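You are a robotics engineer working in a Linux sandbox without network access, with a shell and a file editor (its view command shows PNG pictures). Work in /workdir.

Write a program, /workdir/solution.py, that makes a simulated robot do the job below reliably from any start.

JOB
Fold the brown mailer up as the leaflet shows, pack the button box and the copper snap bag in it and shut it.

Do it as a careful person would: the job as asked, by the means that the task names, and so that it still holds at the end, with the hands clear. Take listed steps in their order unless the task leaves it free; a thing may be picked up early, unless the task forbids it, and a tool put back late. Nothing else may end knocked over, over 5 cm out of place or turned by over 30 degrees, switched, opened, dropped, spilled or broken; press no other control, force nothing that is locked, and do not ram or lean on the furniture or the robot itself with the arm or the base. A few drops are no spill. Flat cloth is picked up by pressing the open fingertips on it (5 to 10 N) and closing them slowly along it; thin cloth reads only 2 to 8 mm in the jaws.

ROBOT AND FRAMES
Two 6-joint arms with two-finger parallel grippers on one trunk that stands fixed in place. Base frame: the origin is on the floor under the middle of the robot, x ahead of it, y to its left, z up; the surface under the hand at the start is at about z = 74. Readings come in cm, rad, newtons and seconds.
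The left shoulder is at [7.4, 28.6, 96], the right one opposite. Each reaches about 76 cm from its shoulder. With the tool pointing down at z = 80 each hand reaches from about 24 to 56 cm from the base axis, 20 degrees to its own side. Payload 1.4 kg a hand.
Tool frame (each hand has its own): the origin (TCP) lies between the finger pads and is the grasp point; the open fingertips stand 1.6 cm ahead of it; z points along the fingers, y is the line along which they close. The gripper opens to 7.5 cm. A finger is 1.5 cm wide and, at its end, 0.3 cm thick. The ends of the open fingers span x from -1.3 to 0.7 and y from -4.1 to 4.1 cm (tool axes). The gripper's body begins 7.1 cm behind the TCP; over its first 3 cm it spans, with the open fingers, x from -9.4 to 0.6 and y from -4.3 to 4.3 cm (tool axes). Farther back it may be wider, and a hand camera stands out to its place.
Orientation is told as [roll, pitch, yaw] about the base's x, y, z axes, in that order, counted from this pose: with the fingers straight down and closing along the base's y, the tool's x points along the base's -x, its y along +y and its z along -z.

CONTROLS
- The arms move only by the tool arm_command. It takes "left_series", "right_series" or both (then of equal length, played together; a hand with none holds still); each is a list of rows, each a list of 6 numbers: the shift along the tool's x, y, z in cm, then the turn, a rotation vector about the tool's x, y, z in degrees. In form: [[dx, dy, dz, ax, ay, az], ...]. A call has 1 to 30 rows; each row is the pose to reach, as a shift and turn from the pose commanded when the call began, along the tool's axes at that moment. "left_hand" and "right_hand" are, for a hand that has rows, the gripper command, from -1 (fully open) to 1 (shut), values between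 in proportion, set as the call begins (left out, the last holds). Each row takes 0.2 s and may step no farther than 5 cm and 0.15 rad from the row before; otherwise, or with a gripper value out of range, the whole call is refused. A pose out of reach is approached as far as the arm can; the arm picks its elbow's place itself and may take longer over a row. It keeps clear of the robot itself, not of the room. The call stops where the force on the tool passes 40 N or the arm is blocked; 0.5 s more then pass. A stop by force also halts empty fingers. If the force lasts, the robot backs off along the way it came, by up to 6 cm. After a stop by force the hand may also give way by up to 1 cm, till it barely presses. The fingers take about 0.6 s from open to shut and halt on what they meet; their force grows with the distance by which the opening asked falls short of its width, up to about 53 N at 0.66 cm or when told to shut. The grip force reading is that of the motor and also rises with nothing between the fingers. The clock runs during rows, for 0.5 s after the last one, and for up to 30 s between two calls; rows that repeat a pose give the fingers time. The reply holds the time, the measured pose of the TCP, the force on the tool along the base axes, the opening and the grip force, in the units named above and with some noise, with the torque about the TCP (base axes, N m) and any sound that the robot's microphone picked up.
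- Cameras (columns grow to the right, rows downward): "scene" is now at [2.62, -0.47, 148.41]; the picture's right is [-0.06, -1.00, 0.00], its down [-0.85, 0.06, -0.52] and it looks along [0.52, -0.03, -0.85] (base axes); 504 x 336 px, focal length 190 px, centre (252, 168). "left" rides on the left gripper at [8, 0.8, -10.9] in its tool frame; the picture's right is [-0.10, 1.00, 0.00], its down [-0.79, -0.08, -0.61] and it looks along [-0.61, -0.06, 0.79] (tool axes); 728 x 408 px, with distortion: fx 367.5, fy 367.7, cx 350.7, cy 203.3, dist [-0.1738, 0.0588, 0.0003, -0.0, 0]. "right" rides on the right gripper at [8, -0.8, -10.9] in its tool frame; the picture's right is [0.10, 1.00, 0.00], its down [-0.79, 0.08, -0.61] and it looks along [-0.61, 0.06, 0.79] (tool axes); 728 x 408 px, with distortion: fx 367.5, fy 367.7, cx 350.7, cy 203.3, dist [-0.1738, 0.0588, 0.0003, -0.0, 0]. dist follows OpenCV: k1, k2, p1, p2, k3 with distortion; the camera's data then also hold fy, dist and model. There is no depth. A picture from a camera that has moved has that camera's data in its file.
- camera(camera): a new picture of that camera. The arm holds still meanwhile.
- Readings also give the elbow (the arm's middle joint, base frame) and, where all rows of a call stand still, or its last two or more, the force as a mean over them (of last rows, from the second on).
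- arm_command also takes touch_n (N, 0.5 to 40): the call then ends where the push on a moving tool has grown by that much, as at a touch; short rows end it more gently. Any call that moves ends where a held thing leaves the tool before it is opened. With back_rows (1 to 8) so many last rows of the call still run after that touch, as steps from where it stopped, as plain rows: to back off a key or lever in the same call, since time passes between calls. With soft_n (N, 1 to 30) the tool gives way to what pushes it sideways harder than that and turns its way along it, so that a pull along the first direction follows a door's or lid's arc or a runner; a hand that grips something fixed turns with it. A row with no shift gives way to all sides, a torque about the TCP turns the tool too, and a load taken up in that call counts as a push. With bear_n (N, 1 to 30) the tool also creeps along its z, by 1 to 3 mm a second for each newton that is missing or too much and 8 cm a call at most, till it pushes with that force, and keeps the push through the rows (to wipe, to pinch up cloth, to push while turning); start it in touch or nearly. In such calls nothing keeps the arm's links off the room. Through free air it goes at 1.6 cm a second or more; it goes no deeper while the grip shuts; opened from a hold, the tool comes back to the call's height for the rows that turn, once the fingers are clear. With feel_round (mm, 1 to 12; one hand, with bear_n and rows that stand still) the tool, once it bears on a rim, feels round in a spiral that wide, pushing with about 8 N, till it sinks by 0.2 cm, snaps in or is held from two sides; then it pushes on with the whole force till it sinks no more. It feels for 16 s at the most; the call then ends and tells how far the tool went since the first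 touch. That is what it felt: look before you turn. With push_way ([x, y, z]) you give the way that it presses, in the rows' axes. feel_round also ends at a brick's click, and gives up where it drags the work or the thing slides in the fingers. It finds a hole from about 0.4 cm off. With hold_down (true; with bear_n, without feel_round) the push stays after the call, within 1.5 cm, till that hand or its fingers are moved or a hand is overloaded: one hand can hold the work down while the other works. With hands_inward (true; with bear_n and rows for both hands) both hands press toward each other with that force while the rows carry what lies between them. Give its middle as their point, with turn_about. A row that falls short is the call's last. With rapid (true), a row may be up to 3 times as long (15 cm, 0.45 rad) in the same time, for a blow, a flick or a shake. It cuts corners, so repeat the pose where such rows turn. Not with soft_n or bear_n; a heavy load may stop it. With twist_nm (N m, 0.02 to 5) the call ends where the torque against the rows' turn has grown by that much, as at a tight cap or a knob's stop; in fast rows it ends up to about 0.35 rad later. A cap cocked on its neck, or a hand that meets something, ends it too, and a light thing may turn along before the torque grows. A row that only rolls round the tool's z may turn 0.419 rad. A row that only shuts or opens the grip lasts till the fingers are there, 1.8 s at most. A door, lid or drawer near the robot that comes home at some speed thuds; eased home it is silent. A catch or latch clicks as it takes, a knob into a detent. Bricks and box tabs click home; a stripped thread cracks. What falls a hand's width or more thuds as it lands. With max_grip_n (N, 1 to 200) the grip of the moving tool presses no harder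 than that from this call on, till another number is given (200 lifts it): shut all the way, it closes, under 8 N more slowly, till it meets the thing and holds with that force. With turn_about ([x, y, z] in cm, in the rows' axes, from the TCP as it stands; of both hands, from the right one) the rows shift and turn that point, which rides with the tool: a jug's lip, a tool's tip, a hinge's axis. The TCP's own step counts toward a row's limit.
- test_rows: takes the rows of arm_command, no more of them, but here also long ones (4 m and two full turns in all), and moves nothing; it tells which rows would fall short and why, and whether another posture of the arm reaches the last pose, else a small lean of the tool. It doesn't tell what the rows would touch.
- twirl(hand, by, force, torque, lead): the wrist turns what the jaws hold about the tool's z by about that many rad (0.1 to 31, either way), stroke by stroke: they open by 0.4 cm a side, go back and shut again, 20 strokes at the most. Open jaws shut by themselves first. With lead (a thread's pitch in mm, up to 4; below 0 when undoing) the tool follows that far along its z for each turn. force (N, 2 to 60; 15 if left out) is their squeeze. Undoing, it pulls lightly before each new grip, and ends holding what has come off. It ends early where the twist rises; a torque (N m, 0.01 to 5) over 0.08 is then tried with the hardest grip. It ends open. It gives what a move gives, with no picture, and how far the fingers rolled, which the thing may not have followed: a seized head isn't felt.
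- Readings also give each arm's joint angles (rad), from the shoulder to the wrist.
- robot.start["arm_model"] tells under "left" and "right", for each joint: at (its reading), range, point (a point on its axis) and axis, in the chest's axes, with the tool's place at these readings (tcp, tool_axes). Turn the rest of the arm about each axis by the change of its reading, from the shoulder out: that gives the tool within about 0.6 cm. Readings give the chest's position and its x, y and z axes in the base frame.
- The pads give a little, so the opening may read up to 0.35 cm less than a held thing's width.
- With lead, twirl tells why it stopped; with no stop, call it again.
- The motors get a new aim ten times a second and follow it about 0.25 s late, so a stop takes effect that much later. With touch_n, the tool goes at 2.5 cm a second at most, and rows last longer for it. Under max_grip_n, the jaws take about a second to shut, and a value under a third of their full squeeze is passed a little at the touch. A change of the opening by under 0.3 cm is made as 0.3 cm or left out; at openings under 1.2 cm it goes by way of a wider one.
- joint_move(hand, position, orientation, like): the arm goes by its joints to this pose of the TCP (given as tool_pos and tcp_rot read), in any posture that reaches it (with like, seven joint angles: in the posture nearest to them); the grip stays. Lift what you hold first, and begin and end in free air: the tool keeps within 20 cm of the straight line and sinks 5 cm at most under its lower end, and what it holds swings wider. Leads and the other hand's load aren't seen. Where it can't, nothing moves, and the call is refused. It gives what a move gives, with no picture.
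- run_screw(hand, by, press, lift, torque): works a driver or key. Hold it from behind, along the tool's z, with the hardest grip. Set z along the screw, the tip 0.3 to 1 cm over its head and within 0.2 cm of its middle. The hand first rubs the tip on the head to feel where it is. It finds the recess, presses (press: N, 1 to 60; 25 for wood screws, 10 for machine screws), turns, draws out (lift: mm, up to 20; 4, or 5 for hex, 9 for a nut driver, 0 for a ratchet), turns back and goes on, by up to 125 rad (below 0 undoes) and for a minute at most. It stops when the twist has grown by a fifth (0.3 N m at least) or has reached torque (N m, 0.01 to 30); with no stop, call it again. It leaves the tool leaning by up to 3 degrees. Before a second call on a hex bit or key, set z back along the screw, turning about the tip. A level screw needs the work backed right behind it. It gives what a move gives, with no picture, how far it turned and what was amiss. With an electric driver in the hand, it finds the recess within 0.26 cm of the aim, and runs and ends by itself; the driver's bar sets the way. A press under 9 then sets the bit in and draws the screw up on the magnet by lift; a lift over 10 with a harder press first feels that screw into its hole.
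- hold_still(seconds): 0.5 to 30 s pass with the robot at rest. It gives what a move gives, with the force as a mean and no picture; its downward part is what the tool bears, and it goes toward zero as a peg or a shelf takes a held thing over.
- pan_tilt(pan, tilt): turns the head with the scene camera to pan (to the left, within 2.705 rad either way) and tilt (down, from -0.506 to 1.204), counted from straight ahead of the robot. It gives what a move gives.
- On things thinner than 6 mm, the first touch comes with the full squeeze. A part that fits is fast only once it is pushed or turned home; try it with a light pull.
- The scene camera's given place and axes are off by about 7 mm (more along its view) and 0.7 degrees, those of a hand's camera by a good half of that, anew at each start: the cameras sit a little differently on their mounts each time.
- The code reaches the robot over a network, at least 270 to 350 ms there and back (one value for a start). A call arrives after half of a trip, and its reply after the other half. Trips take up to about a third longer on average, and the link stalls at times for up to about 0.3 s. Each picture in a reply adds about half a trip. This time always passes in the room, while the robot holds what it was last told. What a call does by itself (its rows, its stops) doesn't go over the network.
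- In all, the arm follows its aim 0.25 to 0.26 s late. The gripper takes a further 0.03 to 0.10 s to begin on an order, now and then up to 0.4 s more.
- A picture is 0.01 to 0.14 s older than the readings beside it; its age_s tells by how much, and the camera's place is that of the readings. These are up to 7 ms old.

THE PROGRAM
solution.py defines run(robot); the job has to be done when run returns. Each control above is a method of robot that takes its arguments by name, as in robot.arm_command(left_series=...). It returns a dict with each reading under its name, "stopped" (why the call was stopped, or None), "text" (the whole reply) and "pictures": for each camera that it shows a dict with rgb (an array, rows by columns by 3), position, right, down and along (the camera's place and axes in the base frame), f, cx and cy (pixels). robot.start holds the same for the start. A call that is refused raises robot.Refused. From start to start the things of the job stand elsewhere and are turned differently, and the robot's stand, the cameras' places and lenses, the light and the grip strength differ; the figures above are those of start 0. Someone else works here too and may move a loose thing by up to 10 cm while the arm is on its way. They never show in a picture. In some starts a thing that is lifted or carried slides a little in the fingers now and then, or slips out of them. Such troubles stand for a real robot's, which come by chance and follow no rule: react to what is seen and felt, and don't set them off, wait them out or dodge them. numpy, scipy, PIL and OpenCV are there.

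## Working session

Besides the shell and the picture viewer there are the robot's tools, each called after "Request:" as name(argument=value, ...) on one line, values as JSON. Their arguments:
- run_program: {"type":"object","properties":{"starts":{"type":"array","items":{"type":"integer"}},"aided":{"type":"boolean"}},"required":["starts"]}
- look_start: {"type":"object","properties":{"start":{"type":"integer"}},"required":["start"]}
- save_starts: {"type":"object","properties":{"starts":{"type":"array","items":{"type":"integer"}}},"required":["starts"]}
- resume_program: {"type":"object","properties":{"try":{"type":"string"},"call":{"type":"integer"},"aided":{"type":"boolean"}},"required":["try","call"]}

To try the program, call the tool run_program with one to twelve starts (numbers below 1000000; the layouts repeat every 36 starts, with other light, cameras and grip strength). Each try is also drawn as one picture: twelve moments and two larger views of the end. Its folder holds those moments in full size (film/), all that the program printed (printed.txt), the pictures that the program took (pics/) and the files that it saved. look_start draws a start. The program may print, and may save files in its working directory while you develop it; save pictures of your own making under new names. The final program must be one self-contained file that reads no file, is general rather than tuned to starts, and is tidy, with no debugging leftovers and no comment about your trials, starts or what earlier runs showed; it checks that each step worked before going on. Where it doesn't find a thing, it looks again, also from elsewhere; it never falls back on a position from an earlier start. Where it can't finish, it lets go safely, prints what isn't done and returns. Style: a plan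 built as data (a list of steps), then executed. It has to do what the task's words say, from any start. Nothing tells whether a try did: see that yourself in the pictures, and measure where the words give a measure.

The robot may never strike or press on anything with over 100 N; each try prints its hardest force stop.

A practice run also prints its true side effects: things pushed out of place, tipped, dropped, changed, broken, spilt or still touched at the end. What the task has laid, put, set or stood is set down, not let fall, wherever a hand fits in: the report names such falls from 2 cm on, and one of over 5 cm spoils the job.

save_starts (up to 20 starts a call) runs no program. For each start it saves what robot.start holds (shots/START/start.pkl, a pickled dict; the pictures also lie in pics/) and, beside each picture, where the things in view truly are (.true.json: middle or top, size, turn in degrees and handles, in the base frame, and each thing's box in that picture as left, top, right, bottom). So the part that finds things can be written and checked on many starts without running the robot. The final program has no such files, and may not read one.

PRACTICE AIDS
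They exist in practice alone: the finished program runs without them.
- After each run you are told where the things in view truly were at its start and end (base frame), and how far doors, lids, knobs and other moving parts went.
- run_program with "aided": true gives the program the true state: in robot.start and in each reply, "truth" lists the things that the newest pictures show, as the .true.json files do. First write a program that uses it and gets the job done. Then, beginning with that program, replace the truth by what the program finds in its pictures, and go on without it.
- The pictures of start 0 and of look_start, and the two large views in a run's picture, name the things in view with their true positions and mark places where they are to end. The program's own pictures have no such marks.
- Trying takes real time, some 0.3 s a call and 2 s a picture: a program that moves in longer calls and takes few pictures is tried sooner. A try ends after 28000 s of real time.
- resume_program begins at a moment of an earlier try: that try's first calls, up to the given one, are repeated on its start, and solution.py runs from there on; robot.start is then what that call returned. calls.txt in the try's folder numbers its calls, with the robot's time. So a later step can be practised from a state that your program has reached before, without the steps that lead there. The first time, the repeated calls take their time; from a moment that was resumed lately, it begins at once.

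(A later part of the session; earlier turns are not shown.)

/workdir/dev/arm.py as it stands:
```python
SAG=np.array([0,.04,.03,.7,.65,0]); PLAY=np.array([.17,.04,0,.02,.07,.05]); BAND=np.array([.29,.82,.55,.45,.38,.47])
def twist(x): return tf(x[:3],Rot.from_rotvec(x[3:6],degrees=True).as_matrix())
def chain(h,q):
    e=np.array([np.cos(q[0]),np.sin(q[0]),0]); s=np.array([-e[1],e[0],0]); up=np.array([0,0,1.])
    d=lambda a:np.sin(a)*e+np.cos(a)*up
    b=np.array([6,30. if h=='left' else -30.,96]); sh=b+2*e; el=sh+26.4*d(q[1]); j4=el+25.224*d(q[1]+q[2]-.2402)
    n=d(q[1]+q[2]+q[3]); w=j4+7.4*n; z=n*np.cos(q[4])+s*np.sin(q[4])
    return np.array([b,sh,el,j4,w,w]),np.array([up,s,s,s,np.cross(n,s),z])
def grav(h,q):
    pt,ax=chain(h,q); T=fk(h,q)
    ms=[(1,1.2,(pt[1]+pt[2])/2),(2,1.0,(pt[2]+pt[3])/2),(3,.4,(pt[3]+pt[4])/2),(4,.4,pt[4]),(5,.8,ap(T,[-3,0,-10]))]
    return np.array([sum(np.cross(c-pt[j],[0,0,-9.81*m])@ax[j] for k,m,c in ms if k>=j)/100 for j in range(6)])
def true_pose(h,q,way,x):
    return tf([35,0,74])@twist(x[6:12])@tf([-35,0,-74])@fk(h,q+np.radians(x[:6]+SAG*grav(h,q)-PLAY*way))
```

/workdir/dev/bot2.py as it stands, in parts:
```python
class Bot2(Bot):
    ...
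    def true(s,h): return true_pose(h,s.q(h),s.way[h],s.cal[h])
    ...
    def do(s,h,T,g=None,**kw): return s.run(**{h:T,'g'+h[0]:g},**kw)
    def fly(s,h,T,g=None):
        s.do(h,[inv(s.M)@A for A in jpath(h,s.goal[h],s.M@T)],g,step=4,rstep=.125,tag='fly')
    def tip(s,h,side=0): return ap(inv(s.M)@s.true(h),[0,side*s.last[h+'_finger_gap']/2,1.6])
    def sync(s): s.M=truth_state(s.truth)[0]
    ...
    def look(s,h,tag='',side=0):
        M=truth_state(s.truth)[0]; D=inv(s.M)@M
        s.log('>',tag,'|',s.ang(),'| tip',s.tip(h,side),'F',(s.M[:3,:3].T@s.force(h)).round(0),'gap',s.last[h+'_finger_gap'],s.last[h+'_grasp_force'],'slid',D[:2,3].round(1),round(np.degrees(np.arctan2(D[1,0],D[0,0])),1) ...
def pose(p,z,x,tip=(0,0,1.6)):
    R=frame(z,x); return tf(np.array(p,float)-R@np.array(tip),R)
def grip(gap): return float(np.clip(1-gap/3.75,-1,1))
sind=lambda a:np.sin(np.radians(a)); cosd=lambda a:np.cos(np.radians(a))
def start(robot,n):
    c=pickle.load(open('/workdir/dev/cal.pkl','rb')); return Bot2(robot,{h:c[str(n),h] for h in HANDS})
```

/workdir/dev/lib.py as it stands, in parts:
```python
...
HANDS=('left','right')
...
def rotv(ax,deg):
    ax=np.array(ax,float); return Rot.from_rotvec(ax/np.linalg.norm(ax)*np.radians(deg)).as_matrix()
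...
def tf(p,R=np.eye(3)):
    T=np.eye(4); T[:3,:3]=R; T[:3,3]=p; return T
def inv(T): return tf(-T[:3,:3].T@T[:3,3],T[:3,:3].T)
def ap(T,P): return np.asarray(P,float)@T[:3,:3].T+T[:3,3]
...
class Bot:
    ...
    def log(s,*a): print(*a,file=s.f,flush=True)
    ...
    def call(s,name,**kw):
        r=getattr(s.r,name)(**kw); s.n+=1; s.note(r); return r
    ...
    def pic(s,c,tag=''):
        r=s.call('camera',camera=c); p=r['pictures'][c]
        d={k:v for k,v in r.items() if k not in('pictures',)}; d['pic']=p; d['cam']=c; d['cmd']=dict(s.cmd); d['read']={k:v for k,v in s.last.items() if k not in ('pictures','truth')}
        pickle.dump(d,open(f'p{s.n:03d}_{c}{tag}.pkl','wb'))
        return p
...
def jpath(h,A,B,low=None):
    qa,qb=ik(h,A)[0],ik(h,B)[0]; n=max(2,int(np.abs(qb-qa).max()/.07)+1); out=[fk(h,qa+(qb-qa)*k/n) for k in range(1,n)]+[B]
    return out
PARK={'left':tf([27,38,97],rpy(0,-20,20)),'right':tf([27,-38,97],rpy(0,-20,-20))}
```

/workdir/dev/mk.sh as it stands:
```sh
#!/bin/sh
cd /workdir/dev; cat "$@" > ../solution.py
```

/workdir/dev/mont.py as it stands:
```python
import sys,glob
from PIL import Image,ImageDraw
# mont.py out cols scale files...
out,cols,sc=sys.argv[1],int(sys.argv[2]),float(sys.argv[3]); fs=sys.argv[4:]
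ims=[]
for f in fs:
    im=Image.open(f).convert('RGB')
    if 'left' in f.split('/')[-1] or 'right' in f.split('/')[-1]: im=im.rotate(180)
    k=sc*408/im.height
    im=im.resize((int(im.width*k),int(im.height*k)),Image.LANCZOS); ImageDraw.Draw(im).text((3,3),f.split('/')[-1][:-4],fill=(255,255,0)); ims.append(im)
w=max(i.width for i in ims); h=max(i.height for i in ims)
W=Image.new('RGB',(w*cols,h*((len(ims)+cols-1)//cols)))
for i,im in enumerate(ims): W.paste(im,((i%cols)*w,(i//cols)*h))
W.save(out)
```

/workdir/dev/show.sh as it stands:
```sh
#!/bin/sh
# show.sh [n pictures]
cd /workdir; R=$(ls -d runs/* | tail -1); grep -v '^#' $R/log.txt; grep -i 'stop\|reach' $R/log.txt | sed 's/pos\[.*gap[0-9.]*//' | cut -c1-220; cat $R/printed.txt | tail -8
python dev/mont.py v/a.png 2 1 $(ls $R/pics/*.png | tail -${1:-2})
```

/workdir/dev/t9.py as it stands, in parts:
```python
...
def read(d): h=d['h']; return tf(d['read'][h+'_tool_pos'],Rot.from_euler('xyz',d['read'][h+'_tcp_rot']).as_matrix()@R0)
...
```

Request:
resume_program(try="020_start21", call=46, aided=true)

```text
start 21: the program ran to its end; ended at 569 s after 33 calls; force stops 0; side effects: order box is still touched; picture: runs/021_start21/film.png
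truly, at the start (base frame, cm): brown mailer middle [36.0, 1.3, 74.1], turned -105.0 degrees; button box middle [47.9, -27.6, 74.9], turned 140.0 degrees; brown mailer inside top [36.4, 1.2, 74.3], turned -105.0 degrees; copper snap bag middle [57.6, 23.5, 74.9], turned 25.0 degrees; brown mailer right inner wall middle [31.2, -16.7, 74.1], turned to -0.0 degrees (shut 90.0, open 0.0); brown mailer right wall top middle [32.1, -13.5, 74.1], turned to -0.0 degrees (shut 90.0, open 0.0); brown mailer right outer wall middle [32.9, -10.2, 74.1], turned to -0.0 degrees (shut 90.0, open 0.0); brown mailer right back ear middle [41.0, -11.2, 74.1], turned to 0.0 degrees (shut 90.0, open 0.0); brown mailer right front ear middle [25.4, -7.0, 74.1], turned to -0.0 degrees (shut 90.0, open 0.0); brown mailer right lid wing middle [49.1, -12.5, 74.1], turned to 0.0 degrees (shut 90.0, open 0.0); brown mailer back wall middle [43.9, -0.8, 74.1], turned to -0.0 degrees (shut 90.0, open 0.0); brown mailer front wall middle [28.1, 3.4, 74.1], turned to 0.0 degrees (shut 90.0, open 0.0); brown mailer lid middle [51.7, -2.9, 74.1], turned to -0.0 degrees (shut 90.0, open 0.0); brown mailer tuck flap middle [59.1, -4.8, 74.1], turned to -0.0 degrees (shut 90.0, open 0.0); brown mailer left back ear middle [46.5, 9.6, 74.1], turned to 0.0 degrees (shut 90.0, open 0.0); brown mailer left outer wall middle [39.0, 12.8, 74.1], turned to -0.0 degrees (shut 90.0, open 0.0)
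truly, at the end (base frame, cm): brown mailer middle [35.8, 1.3, 74.1], turned -104.0 degrees; button box middle [47.9, -27.6, 74.9], turned 140.0 degrees; brown mailer inside top [36.2, 1.2, 74.3], turned -104.0 degrees; copper snap bag middle [57.6, 23.5, 74.9], turned 25.0 degrees; brown mailer left outer wall middle [38.7, 12.8, 74.2], turned to 0.0 degrees (shut 90.0, open 0.0); brown mailer left front ear middle [30.6, 13.7, 74.2], turned to 0.0 degrees (shut 90.0, open 0.0); brown mailer front wall middle [27.9, 3.3, 74.1], turned to 0.0 degrees (shut 90.0, open 0.0); brown mailer left back ear middle [46.3, 9.7, 74.2], turned to 0.0 degrees (shut 90.0, open 0.0); brown mailer back wall middle [43.8, -0.7, 74.1], turned to 0.0 degrees (shut 90.0, open 0.0); brown mailer left wall top middle [39.6, 16.1, 74.2], turned to -0.0 degrees (shut 90.0, open 0.0); brown mailer right outer wall middle [33.0, -10.0, 75.4], turned to 24.6 degrees (shut 90.0, open 0.0); brown mailer left inner wall middle [40.4, 19.3, 74.2], turned to -0.0 degrees (shut 90.0, open 0.0); brown mailer right wall top middle [32.3, -13.0, 76.8], turned to -1.6 degrees (shut 90.0, open 0.0); brown mailer right inner wall middle [31.6, -15.6, 78.7], turned to 13.4 degrees (shut 90.0, open 0.0); brown mailer right front ear middle [25.4, -7.2, 74.2], turned to 0.0 degrees (shut 90.0, open 0.0); brown mailer right back ear middle [41.0, -11.1, 74.2], turned to 0.0 degrees (shut 90.0, open 0.0)
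truly, parts that move: brown mailer right inner wall turns from 90 (shut) to 0 (open) degrees: -0 at the start, -0 to 20.2 on the way, 13.4 at the end; brown mailer right wall top turns from 90 (shut) to 0 (open) degrees: -0 at the start, -1.6 to 2.4 on the way, -1.6 at the end; brown mailer right outer wall turns from 90 (shut) to 0 (open) degrees: -0 at the start, -0 to 141.9 on the way, 24.6 at the end; brown mailer right back ear turns from 90 (shut) to 0 (open) degrees: 0 at the start, 0 to 0 on the way, 0 at the end; brown mailer right front ear turns from 90 (shut) to 0 (open) degrees: -0 at the start, -0 to 0.1 on the way, 0 at the end; brown mailer right lid wing turns from 90 (shut) to 0 (open) degrees: 0 at the start, 0 to 0 on the way, 0 at the end; brown mailer back wall turns from 90 (shut) to 0 (open) degrees: -0 at the start, -0 to -0 on the way, 0 at the end; brown mailer front wall turns from 90 (shut) to 0 (open) degrees: 0 at the start, 0 to 0.1 on the way, 0 at the end
```

```bash
sh /workdir/dev/show.sh 2 | cut -c1-90
```

```text
> free | outerR=85 topR=1 innerR=18 | tip [11.84 -0.3   3.87] F [-1.  2.  2.] gap 0.0 46.5
> at 1 | outerR=141 topR=1 innerR=18 | tip [ 4.94 -0.06  3.24] F [ 8. -3.  7.] gap 0.0 46.
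> back | outerR=85 topR=1 innerR=18 | tip [11.81 -0.34  3.91] F [-1.  0.  1.] gap 0.0 46.0
> at 2 | outerR=141 topR=1 innerR=18 | tip [ 4.93 -0.01  3.26] F [ 6. -3.  8.] gap 0.0 46.
> back | outerR=85 topR=1 innerR=18 | tip [11.79 -0.35  3.99] F [-1.  1.  3.] gap 0.0 46.1
> at 4 | outerR=141 topR=1 innerR=18 | tip [ 4.88 -0.04  3.25] F [ 6. -1.  8.] gap 0.0 45.
> back | outerR=85 topR=1 innerR=18 | tip [11.81 -0.24  3.85] F [ 0. -0.  2.] gap 0.0 45.6
> wait | outerR=85 topR=1 innerR=18 | tip [11.95 -0.26  3.85] F [-1. -0.  1.] gap 0.0 46.2
> wait | outerR=85 topR=1 innerR=18 | tip [11.96 -0.35  3.79] F [0. 0. 2.] gap 0.0 45.5 sl
> wait | outerR=84 topR=1 innerR=18 | tip [11.97 -0.37  3.76] F [0. 1. 1.] gap 0.0 46.1 sl
> cycle | outerR=85 topR=1 innerR=18 | tip [11.91 -0.33  3.88] F [-2. -2.  3.] gap 0.0 46.
> cycle | outerR=85 topR=1 innerR=18 | tip [11.83 -0.25  3.94] F [-0. -0.  3.] gap 0.0 46.
> cycle | outerR=85 topR=1 innerR=18 | tip [11.84 -0.38  3.93] F [-0. -1.  4.] gap 0.0 46.
> cycle | outerR=85 topR=1 innerR=18 | tip [11.8  -0.27  3.97] F [0. 1. 4.] gap 0.0 46.0 s
> inside | outerR=85 topR=1 innerR=18 | tip [ 5.07 -0.25 10.87] F [1. 0. 2.] gap 0.0 45.9 
> open 70 | outerR=62 innerR=16 | tip [12.67 -0.03 10.29] F [-3.  3. -0.] gap 0.0 46.4 sli
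> back | outerR=67 innerR=16 | tip [ 4.37 -0.36  9.89] F [ 5. -3. -0.] gap 0.0 45.9 slid [
> open 50 | outerR=43 topR=-1 innerR=15 | tip [15.94  0.03  8.39] F [-3.  1. -1.] gap 0.0 
> back | outerR=65 topR=-1 innerR=15 | tip [ 4.43 -0.36  9.87] F [ 5. -3.  1.] gap 0.0 45.
> open 30 | outerR=23 topR=-1 innerR=14 | tip [18.53  0.01  5.38] F [-2.  0.  2.] gap 0.0 
> back | outerR=45 topR=-1 innerR=14 | tip [ 4.42 -0.29  9.94] F [ 5. -3.  1.] gap 0.0 46.
> open 10 | outerR=3 topR=-2 innerR=13 | tip [19.76 -0.05  1.65] F [-1. -1.  3.] gap 0.0 4
> back | outerR=25 topR=-2 innerR=13 | tip [ 4.39 -0.3   9.88] F [ 5. -3. -0.] gap 0.0 45.
```

```bash
cd /workdir; cat >> dev/bot2.py <<'EOF'
UP=np.array([0,0,1.])
def flap(d,x):
    """pose maker for a flap that points along d: (distance out, height, tilt, finger y, along the hinge)"""
    d=np.array(d,float); x=np.array(x,float); s=np.sign(np.cross(-UP,x)@-d)
    return lambda r,w,t,y=0,a=0:pose(d*r+UP*w+x*a,-d*sind(t)-UP*cosd(t),x,(0,s*y,1.6))
def pinch_lift(b,h,R,edge,a=0,top=36):
    r=edge-7.2
    b.fly(h,R(r,3,1,3.75,a),-1)
    b.do(h,R(r,-.5,1.5,3.75,a),step=.7)
    b.do(h,[R(r+.25,-.5,1.5,3.5,a)]*2,grip(6.95)); b.look(h,'closed')
    b.do(h,R(r+.25,-2.3,1,3.5,a),step=.7)
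    b.do(h,[R(r+.25,-2.3,1,3.5,a)]*3,1,max_grip_n=6); b.look(h,'pinch')
    for t in (-12,-24,-top):
        b.do(h,R(r+.25,-2.8,t,b.last[h+'_finger_gap']/2,a),rstep=.05); b.look(h,f't {t}')
    g=b.last[h+'_finger_gap']/2
    b.do(h,R(r+.25,0,t,g,a),-1,max_grip_n=200); b.do(h,[R(r+.25,3,t,g,a),R(r,7,-10,3.75,a)]); b.look(h,'free')
def hold(b,h,R,r,t,a=0):
    b.fly(h,R(r,4,t,0,a),1); b.do(h,R(r,-1.8,t,0,a),step=.8); b.look(h,'hold')
EOF
cat > dev/e6.py <<'EOF'
def run(robot):
    b=start(robot,31); h='right'
    b.run(left=jpath('left',b.goal['left'],PARK['left']),right=jpath('right',b.goal['right'],PARK['right']),step=4,rstep=.125)
    b.pic('scene'); b.sync()
    D=lambda w:pose([0,0,w],-UP,[-1,0,0])
    b.fly(h,D(3),-1); b.do(h,D(-.7),step=.7); b.look(h,'down')
    b.M=tf([42,-4,74]); b.do(h,D(-.7),rstep=.06); b.look(h,'dragged'); b.do(h,D(5))
    b.fly(h,inv(b.M)@PARK[h]); b.pic('scene'); b.sync(); b.log(b.M)
    h='left'; R=flap([0,1,0],[-1,0,0]); F=flap([0,-1,0],[-1,0,0])
    pinch_lift(b,h,R,26.75); b.sync()
    hold(b,'right',F,3.5,60)
    b.do(h,[R(26,8,10),R(29,5,45)],1); b.do(h,[R(28,.5,45),R(25.7,.5,45)],step=1); b.look(h,'under')
    A=lambda a,r,t:R(5.17+r*cosd(a)+.35*sind(a),.15+r*sind(a)-.35*cosd(a),t)
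    b.do(h,[A(a,np.interp(a,[0,30],[20.4,19.3]),np.interp(a,[0,60],[45,75])) for a in range(3,61,3)]); b.look(h,'60'); b.pic('scene')
    b.do(h,[A(70,15,75),A(80,10,75),A(95,5.5,70)]); b.look(h,'95')
    b.do(h,[A(a,5.2,np.interp(a,[95,150],[70,45])) for a in range(100,151,5)]); b.look(h,'150'); b.pic('scene')
    b.call('hold_still',seconds=4)
    b.do(h,[A(a,5.2,np.interp(a,[70,150],[70,45])) for a in range(140,59,-10)]); b.look(h,'released'); b.pic('scene'); b.pic(h)
EOF
sh dev/mk.sh lib.py model.py arm.py bot2.py e6.py
```

```text
(no output)
```

Request:
run_program(starts=[31], aided=true)

```text
start 31: the program ran to its end; ended at 85 s after 31 calls; force stops 0; side effects: order box is still touched; picture: runs/022_start31/film.png
truly, at the start (base frame, cm): brown mailer middle [46.1, 10.5, 74.1], turned 17.0 degrees; button box middle [44.4, -37.6, 74.9], turned -140.0 degrees; brown mailer inside top [46.0, 10.9, 74.3], turned 17.0 degrees; copper snap bag middle [41.7, 44.8, 74.9], turned 41.0 degrees; knurled mast rod middle [31.5, -51.0, 81.0], turned -90.0 degrees; plain mast rod middle [31.5, -56.5, 81.0], turned -90.0 degrees; teal thread cone middle [41.5, -49.2, 79.6], turned 120.0 degrees; peg block middle [31.5, -56.0, 75.2], turned -90.0 degrees; brown mailer left lid wing middle [31.8, 23.1, 74.1], turned to 0.0 degrees (shut 90.0, open 0.0); orange thread cone middle [41.5, -58.5, 79.6], turned -20.0 degrees; brown mailer left back ear middle [33.5, 15.0, 74.1], turned to 0.0 degrees (shut 90.0, open 0.0); black thumb nut middle [31.5, -61.5, 76.1], turned -90.0 degrees; brown mailer lid middle [41.3, 26.0, 74.1], turned to -0.0 degrees (shut 90.0, open 0.0); brown mailer tuck flap middle [39.1, 33.3, 74.1], turned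 to -0.0 degrees (shut 90.0, open 0.0); purple thread cone middle [51.0, -49.2, 79.6], turned 50.0 degrees; brown mailer back wall middle [43.7, 18.3, 74.1], turned to -0.0 degrees (shut 90.0, open 0.0)
truly, at the end (base frame, cm): brown mailer middle [46.7, 5.3, 74.1], turned 18.0 degrees; button box middle [44.4, -37.6, 74.9], turned -140.0 degrees; brown mailer inside top [46.6, 5.7, 74.3], turned 18.0 degrees; copper snap bag middle [41.7, 44.8, 74.9], turned 41.0 degrees; brown mailer front wall middle [49.3, -2.4, 74.2], turned to 0.5 degrees (shut 90.0, open 0.0); brown mailer back wall middle [44.2, 13.1, 74.2], turned to 0.0 degrees (shut 90.0, open 0.0); brown mailer lid middle [41.6, 20.8, 74.2], turned to -0.0 degrees (shut 90.0, open 0.0); brown mailer left front ear middle [39.0, -5.7, 74.2], turned to 0.1 degrees (shut 90.0, open 0.0); brown mailer right front ear middle [59.5, 1.1, 74.2], turned to 0.0 degrees (shut 90.0, open 0.0); brown mailer left back ear middle [34.0, 9.6, 74.2], turned to 0.0 degrees (shut 90.0, open 0.0); brown mailer right back ear middle [54.4, 16.4, 74.2], turned to 0.0 degrees (shut 90.0, open 0.0); brown mailer left lid wing middle [32.2, 17.7, 74.2], turned to 0.3 degrees (shut 90.0, open 0.0); brown mailer left outer wall middle [35.4, 1.6, 74.2], turned to 0.2 degrees (shut 90.0, open 0.0); brown mailer right outer wall middle [58.0, 9.1, 74.2], turned to 0.0 degrees (shut 90.0, open 0.0); brown mailer right lid wing middle [51.1, 23.9, 74.2], turned to 0.2 degrees (shut 90.0, open 0.0); brown mailer tuck flap middle [39.2, 28.1, 74.2], turned to 0.5 degrees (shut 90.0, open 0.0)
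truly, parts that move: brown mailer left lid wing turns from 90 (shut) to 0 (open) degrees: 0 at the start, 0 to 0.4 on the way, 0.3 at the end; brown mailer left back ear turns from 90 (shut) to 0 (open) degrees: 0 at the start, 0 to 0 on the way, 0 at the end; brown mailer lid turns from 90 (shut) to 0 (open) degrees: -0 at the start, -0.2 to -0 on the way, -0 at the end; brown mailer tuck flap turns from 90 (shut) to 0 (open) degrees: -0 at the start, -0 to 2.6 on the way, 0.5 at the end; brown mailer back wall turns from 90 (shut) to 0 (open) degrees: -0 at the start, -0 to -0 on the way, 0 at the end; brown mailer right lid wing turns from 90 (shut) to 0 (open) degrees: 0 at the start, 0 to 0.3 on the way, 0.2 at the end; brown mailer left outer wall turns from 90 (shut) to 0 (open) degrees: -0 at the start, -0 to 0.2 on the way, 0.2 at the end; brown mailer left front ear turns from 90 (shut) to 0 (open) degrees: -0 at the start, -0 to 0.1 on the way, 0.1 at the end
```

```bash
sh /workdir/dev/show.sh 4
```

```text
LIMIT fly right -151.43780020606928 [ 104.51   34.83 -151.44    5.63   86.78   91.61]
LIMIT  right -150.13542166961034 [ 104.47   31.17 -145.53    9.22   86.78   91.58]
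> down |  | tip [-6.57 -2.94  0.31] F [-2. -2.  5.] gap 7.5 0.1 slid [0. 0.] 0.0
LIMIT  right -121.08694543903869 [115.06  58.16  53.58  36.21  86.84  85.16]
> dragged | front=1 | tip [0.89 1.71 0.27] F [8. 6. 0.] gap 7.48 0.0 slid [ 4.4 12.4] 18.0
[[ 0.95 -0.31  0.   46.4 ]
 [ 0.31  0.95  0.    8.4 ]
 [ 0.    0.    1.   74.  ]
 [ 0.    0.    0.    1.  ]]
> closed | front=1 | tip [-0.17 23.19 -0.06] F [-4.  1.  5.] gap 7.04 3.1 slid [0. 0.] -0.0
> pinch | front=1 tuck=3 | tip [-0.19 23.88 -0.07] F [ 1.  3. 19.] gap 5.28 6.1 slid [0. 0.] -0.0
> t -12 | front=1 | tip [-0.12 23.63  0.61] F [-3.  4. 16.] gap 5.1 0.0 slid [0. 0.] -0.0
> t -24 | front=1 | tip [-0.   22.57  0.42] F [-5.  2. 11.] gap 1.67 0.0 slid [0.2 0.5] -0.0
> t -36 | front=1 | tip [ 0.   22.07  0.02] F [-4.  6.  9.] gap 0.0 28.9 slid [0.1 0.9] -0.0
> free | front=1 tuck=0 | tip [ 0.03 23.27  7.59] F [ 2. -2. -2.] gap 7.48 0.0 slid [-0.7 -3. ] -0.0
LIMIT  right -9.75722047335838 [127.98  20.02  -9.76  23.36  26.73 114.26]
> hold | front=0 tuck=0 | tip [ 0.11 -3.03  0.3 ] F [-5. -2.  5.] gap 0.0 37.7 slid [0. 0.] -0.0
> under | front=0 tuck=0 | tip [ 0.07 25.74  0.42] F [ 3.  1. -3.] gap 0.0 41.6 slid [0. 0.] -0.0
> 60 | front=0 tuck=0 | tip [-0.02 15.06 16.63] F [ 3.  1. -1.] gap 0.0 41.6 slid [0. 0.] -0.0
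> 95 | front=0 tuck=0 | tip [-0.09  5.01  5.71] F [-3.  2.  2.] gap 0.0 41.3 slid [0. 0.] -0.0
> 150 | front=0 tuck=0 | tip [-0.06  0.85  2.99] F [-3.  2.  1.] gap 0.0 41.5 slid [0. 0.] -0.0
> released | front=0 tuck=0 | tip [-0.25  8.18  4.28] F [ 1. -1.  1.] gap 0.0 41.6 slid [0. 0.] -0.0
```

View /workdir/v/a.png

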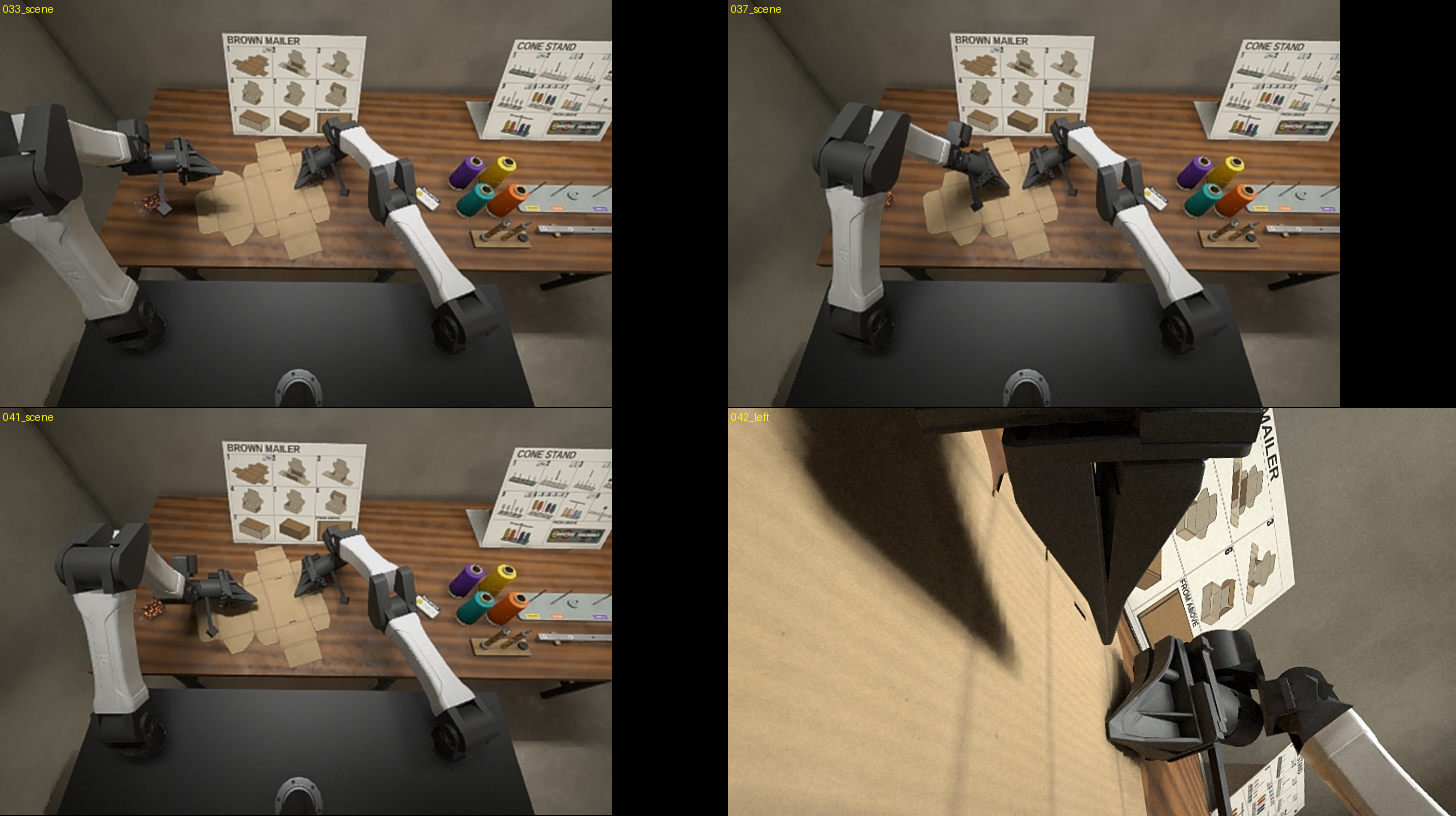

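```bash
cd /workdir; python - <<'EOF'
s=open('dev/bot2.py').read()
a=s.index('def pinch_lift'); c=s.index('def hold(')
s=s[:a]+'''def pinch_lift(b,h,R,edge,a=0):
    r=edge-7.2
    b.fly(h,R(r,3,2,3.75,a),-1)
    b.do(h,R(r,-1.5,2,3.75,a),step=.7)
    b.do(h,[R(r,-1.5,2,3.75,a)]*2,grip(6.8)); b.look(h,'closed')
    for t,g,w in ((-10,6.8,-2),(-22,6.48,-2.5),(-36,6.15,-2.8)):
        b.do(h,R(edge-g*.3-4.85,w,t,g/2,a),grip(g),rstep=.05); b.look(h,f't {t}')
    b.do(h,R(edge-6.7,0,t,g/2,a),-1); b.do(h,[R(edge-6.7,3,t,g/2,a),R(r,7,-10,3.75,a)]); b.look(h,'free')
'''+s[c:]+'''def two_drag(b,M1,lat,press=-1):
    M0=b.M; b.M=np.eye(4); a0=np.arctan2(M0[1,0],M0[0,0]); a1=np.arctan2(M1[1,0],M1[0,0]); da=(a1-a0+np.pi)%(2*np.pi)-np.pi
    Ms=[tf(M0[:3,3]*(1-k)+M1[:3,3]*k,rotv(UP,np.degrees(a0+da*k))) for k in np.linspace(0,1,11)]
    d=Ms[5][:3,:3].T@[0,1,0]
    P=lambda h,M,w:pose(ap(M,[0,2,w]+d*lat*(1 if h=='left' else -1)),[.35,-.3 if h=='left' else .3,-1],[-1,0,0])
    for h in HANDS: b.fly(h,P(h,M0,3),1)
    b.run(**{h:P(h,M0,press) for h in HANDS},step=.7)
    b.run(**{h:[P(h,M,press) for M in Ms] for h in HANDS},step=1); b.M=M1; b.look('left','dragged'); b.look('right'); b.M=np.eye(4)
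    b.run(**{h:inv(b.M)@tf([0,0,4])@b.true(h) for h in HANDS})
def park(b,*hs):
    b.run(**{h:[inv(b.M)@T for T in jpath(h,b.goal[h],PARK[h])] for h in hs or HANDS},step=4,rstep=.125)
'''
open('dev/bot2.py','w').write(s)
s=open('dev/e6.py').read()
a=s.index('    D=lambda w'); c=s.index("    h='left'")
s=s[:a]+'''    h='left'; D=lambda w:pose([-5,0,w],[.3,0,-1],[-1,0,0])
    b.fly(h,D(3),1); b.do(h,D(-.7),step=.7); b.look(h,'down')
    b.M=tf([-4,-14,0])@b.M; b.do(h,D(-.7)); b.look(h,'dragged'); b.do(h,D(5),fresh=True); b.sync()
    two_drag(b,tf([41,-5,74]),10); park(b); b.pic('scene'); b.sync(); b.log(b.M)
'''+s[c:]
open('dev/e6.py','w').write(s)
EOF
sh dev/mk.sh lib.py model.py arm.py bot2.py e6.py
```

```text
(no output)
```

Request:
run_program(starts=[31], aided=true)

```text
start 31: the program ran to its end; ended at 89 s after 34 calls; force stops 0; side effects: order box is still touched; picture: runs/023_start31/film.png
truly, at the start (base frame, cm): brown mailer middle [46.1, 10.5, 74.1], turned 17.0 degrees; button box middle [44.4, -37.6, 74.9], turned -140.0 degrees; brown mailer inside top [46.0, 10.9, 74.3], turned 17.0 degrees; copper snap bag middle [41.7, 44.8, 74.9], turned 41.0 degrees; knurled mast rod middle [31.5, -51.0, 81.0], turned -90.0 degrees; plain mast rod middle [31.5, -56.5, 81.0], turned -90.0 degrees; teal thread cone middle [41.5, -49.2, 79.6], turned 120.0 degrees; peg block middle [31.5, -56.0, 75.2], turned -90.0 degrees; brown mailer left lid wing middle [31.8, 23.1, 74.1], turned to 0.0 degrees (shut 90.0, open 0.0); orange thread cone middle [41.5, -58.5, 79.6], turned -20.0 degrees; brown mailer left back ear middle [33.5, 15.0, 74.1], turned to 0.0 degrees (shut 90.0, open 0.0); black thumb nut middle [31.5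, -61.5, 76.1], turned -90.0 degrees; brown mailer lid middle [41.3, 26.0, 74.1], turned to -0.0 degrees (shut 90.0, open 0.0); brown mailer tuck flap middle [39.1, 33.3, 74.1], turned to -0.0 degrees (shut 90.0, open 0.0); purple thread cone middle [51.0, -49.2, 79.6], turned 50.0 degrees; brown mailer back wall middle [43.7, 18.3, 74.1], turned to -0.0 degrees (shut 90.0, open 0.0)
truly, at the end (base frame, cm): brown mailer middle [44.3, -2.5, 74.1], turned 9.0 degrees; button box middle [44.4, -37.6, 74.9], turned -140.0 degrees; brown mailer inside top [44.3, -2.1, 74.3], turned 9.0 degrees; copper snap bag middle [41.7, 44.8, 74.9], turned 41.0 degrees; brown mailer front wall middle [45.7, -10.5, 74.2], turned to 0.0 degrees (shut 90.0, open 0.0); brown mailer back wall middle [43.0, 5.6, 74.1], turned to -0.0 degrees (shut 90.0, open 0.0); brown mailer lid middle [41.7, 13.6, 74.2], turned to 0.0 degrees (shut 90.0, open 0.0); brown mailer right front ear middle [56.3, -8.7, 74.2], turned to 0.1 degrees (shut 90.0, open 0.0); brown mailer left back ear middle [32.4, 3.7, 74.2], turned to 0.5 degrees (shut 90.0, open 0.0); brown mailer left front ear middle [35.0, -12.2, 74.2], turned to 0.2 degrees (shut 90.0, open 0.0); brown mailer right back ear middle [53.7, 7.2, 74.2], turned to 0.2 degrees (shut 90.0, open 0.0); brown mailer right outer wall middle [56.1, -0.6, 74.1], turned to 0.0 degrees (shut 90.0, open 0.0); brown mailer left lid wing middle [31.9, 12.0, 74.2], turned to 0.4 degrees (shut 90.0, open 0.0); brown mailer left outer wall middle [32.6, -4.4, 74.2], turned to 0.1 degrees (shut 90.0, open 0.0); brown mailer right lid wing middle [51.5, 15.2, 74.2], turned to 0.2 degrees (shut 90.0, open 0.0); brown mailer tuck flap middle [40.5, 21.1, 74.2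], turned to 0.2 degrees (shut 90.0, open 0.0)
truly, parts that move: brown mailer left lid wing turns from 90 (shut) to 0 (open) degrees: 0 at the start, 0 to 0.4 on the way, 0.4 at the end; brown mailer left back ear turns from 90 (shut) to 0 (open) degrees: 0 at the start, 0 to 0.5 on the way, 0.5 at the end; brown mailer lid turns from 90 (shut) to 0 (open) degrees: -0 at the start, -0 to -0 on the way, 0 at the end; brown mailer tuck flap turns from 90 (shut) to 0 (open) degrees: -0 at the start, -0 to 0.2 on the way, 0.2 at the end; brown mailer back wall turns from 90 (shut) to 0 (open) degrees: -0 at the start, -0 to -0 on the way, -0 at the end; brown mailer right lid wing turns from 90 (shut) to 0 (open) degrees: 0 at the start, 0 to 0.2 on the way, 0.2 at the end; brown mailer left outer wall turns from 90 (shut) to 0 (open) degrees: -0 at the start, -0 to 0.1 on the way, 0.1 at the end; brown mailer left front ear turns from 90 (shut) to 0 (open) degrees: -0 at the start, -0 to 0.2 on the way, 0.2 at the end
```

```bash
sh /workdir/dev/show.sh 4
```

```text
> down |  | tip [-5.08 -0.11  0.25] F [0. 1. 8.] gap 0.0 36.1 slid [0. 0.] 0.0
> dragged |  | tip [-3.86  0.61  0.36] F [-0.  4.  6.] gap 0.0 36.4 slid [4.4 6. ] 2.0
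> dragged | bearL=0 | tip [ 3.1  11.73  0.32] F [-3.  4.  7.] gap 0.0 36.0 slid [3.4 2.3] 9.0
>  | bearL=0 | tip [ 0.38 -6.36  0.51] F [4. 2. 0.] gap 0.0 36.0 slid [3.4 2.3] 9.0
[[ 0.99 -0.16  0.   44.3 ]
 [ 0.16  0.99  0.   -2.7 ]
 [ 0.    0.    1.   74.  ]
 [ 0.    0.    0.    1.  ]]
> closed | bearL=0 | tip [-0.15 23.2  -0.13] F [ 1.  0. 12.] gap 6.86 4.8 slid [0. 0.] -0.0
> t -10 | bearL=0 | tip [-0.08 23.06  0.55] F [-3.  3. 12.] gap 6.75 0.2 slid [0. 0.] -0.0
> t -22 | bearL=0 | tip [ 0.01 22.77  1.19] F [-4.  3. 11.] gap 6.42 0.0 slid [0.  0.1] -0.0
> t -36 | bearL=0 | tip [ 0.13 22.4   1.89] F [-2.  1. 10.] gap 6.07 0.0 slid [0.  0.2] -0.0
> free | bearL=0 | tip [ 0.06 23.28  7.65] F [ 6. -4. -1.] gap 7.48 0.0 slid [0.  0.2] -0.0
> hold | bearL=0 | tip [ 0.31 -2.81  0.28] F [-7.  1.  7.] gap 0.0 36.1 slid [0. 0.] -0.0
> under | bearL=0 | tip [-0.11 25.67  0.4 ] F [ 2.  2. -2.] gap 0.0 41.7 slid [0. 0.] -0.0
> 60 | bearL=0 | tip [ 0.01 15.16 16.53] F [ 1.  1. -0.] gap 0.0 41.8 slid [0. 0.] -0.0
> 95 | bearL=0 | tip [-0.03  4.93  5.59] F [-2.  2.  2.] gap 0.0 41.4 slid [0. 0.] -0.0
> 150 | bearL=0 | tip [-0.08  0.84  2.83] F [-6.  3.  3.] gap 0.0 41.6 slid [0. 0.] -0.0
> released | bearL=0 | tip [-0.24  8.12  4.17] F [-1.  0.  1.] gap 0.0 41.8 slid [0. 0.] -0.0
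```

```bash
cd /workdir; python - <<'EOF'
s=open('dev/bot2.py').read()
a=s.index('def pinch_lift'); c=s.index('def hold(')
s=s[:a]+'''def pinch_lift(b,h,R,edge,a=0):
    b.fly(h,R(edge+.6,3,6,-3.75,a),-1)
    b.do(h,R(edge+.6,-.3,6,-3.75,a),step=.7); b.look(h,'down',1)
    b.do(h,R(edge-.6,-.3,6,-3.75,a),step=.4); b.look(h,'pushed',1)
    o,e=R(0,0,0,0,a),R(1,0,0,0,a); d=e[:3,3]-o[:3,3]; edge=(b.tip(h)-o[:3,3])@d+3.73
    b.do(h,[R(edge-.15,-.5,1.5,-3.75,a),R(edge-.15,-1.5,1.5,-3.75,a)],step=.5); b.look(h,'press',1)
    b.do(h,[b.goal[h] if 0 else R(edge-.15,-1.5,1.5,-3.75,a)]*2,grip(7.0)); b.look(h,'closed',1)
    for t,g,w in ((-10,7.0,-2),(-22,6.68,-2.5),(-36,6.35,-2.8)):
        b.do(h,R(edge-g*.3-5.1,w,t,g/2,a),grip(g),rstep=.05); b.look(h,f't {t}',1)
    b.do(h,R(edge-7,0,t,g/2,a),-1); b.do(h,[R(edge-7,3,t,g/2,a),R(edge-7,7,-10,3.75,a)]); b.look(h,'free',1)
'''+s[c:]
open('dev/bot2.py','w').write(s)
EOF
cat > dev/e7.py <<'EOF'
def run(robot):
    b=start(robot,21); h='left'
    park(b); b.pic('scene'); b.sync()
    for w,step,g,z,dd in ((-.7,1.5,1,[0,0,-1],1),(-2,1.5,1,[0,0,-1],-1),(-2,.4,-1,[0,0,-1],1),(-2,1.5,1,[0,.5,-1],-1)):
        D=lambda u,w:pose([u,0,w],z,[0,-1,0])
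        b.do(h,D(0,3),g); b.do(h,D(0,w),step=.8); b.look(h,'down')
        for u in (2,5): b.do(h,D(u*dd,w),step=step); b.look(h,f'u {u*dd}')
        b.do(h,D(u*dd,3)); b.sync()
    pinch_lift(b,h,flap([-1,0,0],[0,-1,0]),21.59,2.7); b.sync(); park(b,h); h='right'
    pinch_lift(b,h,flap([0,-1,0],[1,0,0]),11.21,3.5)
EOF
sh dev/mk.sh lib.py model.py arm.py bot2.py e7.py
```

```text
(no output)
```

Request:
run_program(starts=[21], aided=true)

```text
start 21: the program ran to its end; ended at 86 s after 43 calls; force stops 0; side effects: none; picture: runs/024_start21/film.png
truly, at the start (base frame, cm): brown mailer middle [36.0, 1.3, 74.1], turned -105.0 degrees; button box middle [47.9, -27.6, 74.9], turned 140.0 degrees; brown mailer inside top [36.4, 1.2, 74.3], turned -105.0 degrees; copper snap bag middle [57.6, 23.5, 74.9], turned 25.0 degrees; brown mailer right inner wall middle [31.2, -16.7, 74.1], turned to -0.0 degrees (shut 90.0, open 0.0); brown mailer right wall top middle [32.1, -13.5, 74.1], turned to -0.0 degrees (shut 90.0, open 0.0); brown mailer right outer wall middle [32.9, -10.2, 74.1], turned to -0.0 degrees (shut 90.0, open 0.0); brown mailer right back ear middle [41.0, -11.2, 74.1], turned to 0.0 degrees (shut 90.0, open 0.0); brown mailer right front ear middle [25.4, -7.0, 74.1], turned to -0.0 degrees (shut 90.0, open 0.0); brown mailer right lid wing middle [49.1, -12.5, 74.1], turned to 0.0 degrees (shut 90.0, open 0.0); brown mailer back wall middle [43.9, -0.8, 74.1], turned to -0.0 degrees (shut 90.0, open 0.0); brown mailer front wall middle [28.1, 3.4, 74.1], turned to 0.0 degrees (shut 90.0, open 0.0); brown mailer lid middle [51.7, -2.9, 74.1], turned to -0.0 degrees (shut 90.0, open 0.0); brown mailer tuck flap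 middle [59.1, -4.8, 74.1], turned to -0.0 degrees (shut 90.0, open 0.0); brown mailer left back ear middle [46.5, 9.6, 74.1], turned to 0.0 degrees (shut 90.0, open 0.0); brown mailer left outer wall middle [39.0, 12.8, 74.1], turned to -0.0 degrees (shut 90.0, open 0.0)
truly, at the end (base frame, cm): brown mailer middle [37.7, -1.0, 74.2], turned -105.0 degrees; brown mailer inside top [38.1, -1.1, 74.3], turned -105.0 degrees; copper snap bag middle [57.6, 23.5, 74.9], turned 25.0 degrees; brown mailer front wall middle [29.8, 1.1, 74.2], turned to 0.7 degrees (shut 90.0, open 0.0); brown mailer right front ear middle [27.2, -9.4, 74.2], turned to 0.0 degrees (shut 90.0, open 0.0); brown mailer right outer wall middle [34.7, -12.5, 74.2], turned to 0.1 degrees (shut 90.0, open 0.0); brown mailer right wall top middle [33.8, -15.8, 74.2], turned to -0.0 degrees (shut 90.0, open 0.0); brown mailer left front ear middle [32.6, 11.4, 74.2], turned to 0.0 degrees (shut 90.0, open 0.0); brown mailer back wall middle [45.7, -3.1, 74.2], turned to 0.0 degrees (shut 90.0, open 0.0); brown mailer right inner wall middle [33.0, -19.0, 74.2], turned to -0.0 degrees (shut 90.0, open 0.0); brown mailer left outer wall middle [40.7, 10.5, 74.2], turned to 0.1 degrees (shut 90.0, open 0.0); brown mailer right back ear middle [42.8, -13.4, 74.2], turned to 0.0 degrees (shut 90.0, open 0.0); brown mailer left wall top middle [41.6, 13.8, 74.2], turned to 1.0 degrees (shut 90.0, open 0.0); brown mailer left back ear middle [48.2, 7.4, 74.2], turned to 0.2 degrees (shut 90.0, open 0.0); brown mailer left inner wall middle [42.4, 17.0, 74.2], turned to 0.4 degrees (shut 90.0, open 0.0); brown mailer lid middle [53.4, -5.1, 74.2], turned to -0.0 degrees (shut 90.0, open 0.0)
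truly, parts that move: brown mailer right inner wall turns from 90 (shut) to 0 (open) degrees: -0 at the start, -0 to -0 on the way, -0 at the end; brown mailer right wall top turns from 90 (shut) to 0 (open) degrees: -0 at the start, -0 to -0 on the way, -0 at the end; brown mailer right outer wall turns from 90 (shut) to 0 (open) degrees: -0 at the start, -0 to 0.1 on the way, 0.1 at the end; brown mailer right back ear turns from 90 (shut) to 0 (open) degrees: 0 at the start, 0 to 0 on the way, 0 at the end; brown mailer right front ear turns from 90 (shut) to 0 (open) degrees: -0 at the start, -0 to -0 on the way, 0 at the end; brown mailer right lid wing turns from 90 (shut) to 0 (open) degrees: 0 at the start, 0 to 0 on the way, 0 at the end; brown mailer back wall turns from 90 (shut) to 0 (open) degrees: -0 at the start, -0 to -0 on the way, 0 at the end; brown mailer front wall turns from 90 (shut) to 0 (open) degrees: 0 at the start, 0 to 0.7 on the way, 0.7 at the end
```

```bash
sh /workdir/dev/show.sh 4
```

```text
> down |  | tip [ 0.06 -0.11  0.08] F [-1.  1.  6.] gap 0.0 40.8 slid [0. 0.] 0.0
> u 2 |  | tip [ 1.33 -0.11  0.07] F [-4. -6.  3.] gap 0.0 40.4 slid [ 0.9 -0.1] 1.0
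> u 5 |  | tip [ 4.22 -0.05  0.09] F [-5. -6.  2.] gap 0.0 41.0 slid [ 2.4 -0.1] 2.0
> down |  | tip [-0.21 -0.13  0.02] F [-3. -4. 10.] gap 0.0 40.9 slid [0. 0.] -0.0
> u -2 |  | tip [-0.35 -0.09 -0.02] F [4. 3. 6.] gap 0.0 41.1 slid [0. 0.] -0.0
> u -5 |  | tip [-2.3   0.48 -0.01] F [5. 3. 5.] gap 0.0 40.4 slid [-1.4  0.5] -1.0
> down |  | tip [ 0.13 -0.15  0.02] F [-0.  0. 10.] gap 7.49 0.0 slid [0. 0.] 0.0
> u 2 |  | tip [ 1.01 -0.02  0.06] F [-6. -4.  8.] gap 7.46 0.1 slid [0.6 0.1] 1.0
> u 5 |  | tip [4.08 0.32 0.08] F [-7. -4.  7.] gap 7.49 0.0 slid [3.1 0.2] 1.0
> down |  | tip [-0.06 -0.19  0.27] F [-3. -5. 16.] gap 0.0 40.9 slid [0. 0.] -0.0
> u -2 |  | tip [-0.24  0.16  0.29] F [ 3. -2. 10.] gap 0.0 40.7 slid [0.  0.2] -0.0
> u -5 |  | tip [-1.87  1.5   0.3 ] F [ 5. -0.  5.] gap 0.0 41.1 slid [-1.2  1.4] -0.0
> down |  | tip [-22.25  -2.84  -0.19] F [0. 1. 4.] gap 7.49 0.1 slid [0. 0.] 0.0
> pushed |  | tip [-21.65  -2.88  -0.2 ] F [-2. -2.  3.] gap 7.49 0.0 slid [0. 0.] 0.0
> press |  | tip [-21.65  -2.89  -0.18] F [-2. -4.  9.] gap 7.49 0.1 slid [0. 0.] 0.0
> closed | topL=1 | tip [-21.45  -2.87  -0.16] F [-2. -4. 10.] gap 7.01 2.5 slid [0.1 0.1] 0.0
> t -10 | topL=1 | tip [-21.33  -2.79   1.23] F [-1. -4. 11.] gap 6.94 0.0 slid [0.1 0.1] 0.0
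> t -22 | topL=1 | tip [-20.68  -2.63   2.58] F [-1. -4. 14.] gap 6.62 0.0 slid [-0.   0.1] 0.0
> t -36 | topL=1 | tip [-19.69  -2.46   3.97] F [-1. -5. 13.] gap 6.3 0.1 slid [-0.   0.1] 0.0
> free | topL=1 | tip [-22.05  -2.65   8.25] F [1. 4. 0.] gap 7.49 0.1 slid [0.1 0.1] 0.0
> down | topL=1 | tip [  3.52 -11.92  -0.14] F [-1.  0.  4.] gap 7.49 0.1 slid [0. 0.] 0.0
> pushed | topL=1 | tip [  3.71 -10.86  -0.09] F [ 3. -2.  1.] gap 7.49 0.1 slid [-0.1  0.3] 0.0
> press | topL=1 | tip [  3.75 -10.88  -0.19] F [ 4. -4. 10.] gap 7.49 0.1 slid [-0.1  0.3] 0.0
> closed | front=1 topL=1 | tip [  3.71 -10.68  -0.14] F [ 3. -3. 10.] gap 7.01 1.4 slid [-0.1  0.5] 0.0
> t -10 | front=1 topL=1 | tip [  3.59 -10.56   1.2 ] F [ 3. -3. 10.] gap 6.98 0.1 slid [-0.1  0.5] 0.0
> t -22 | front=1 topL=1 | tip [ 3.47 -9.91  2.52] F [ 4. -3. 10.] gap 6.66 0.1 slid [-0.1  0.4] 0.0
> t -36 | front=1 topL=1 | tip [ 3.34 -9.    3.84] F [ 5. -3. 12.] gap 6.3 0.0 slid [-0.1  0.4] 0.0
> free | front=1 topL=1 | tip [  3.38 -11.18   8.27] F [-4.  3. -1.] gap 7.49 0.1 slid [-0.1  0.4] 0.0
```

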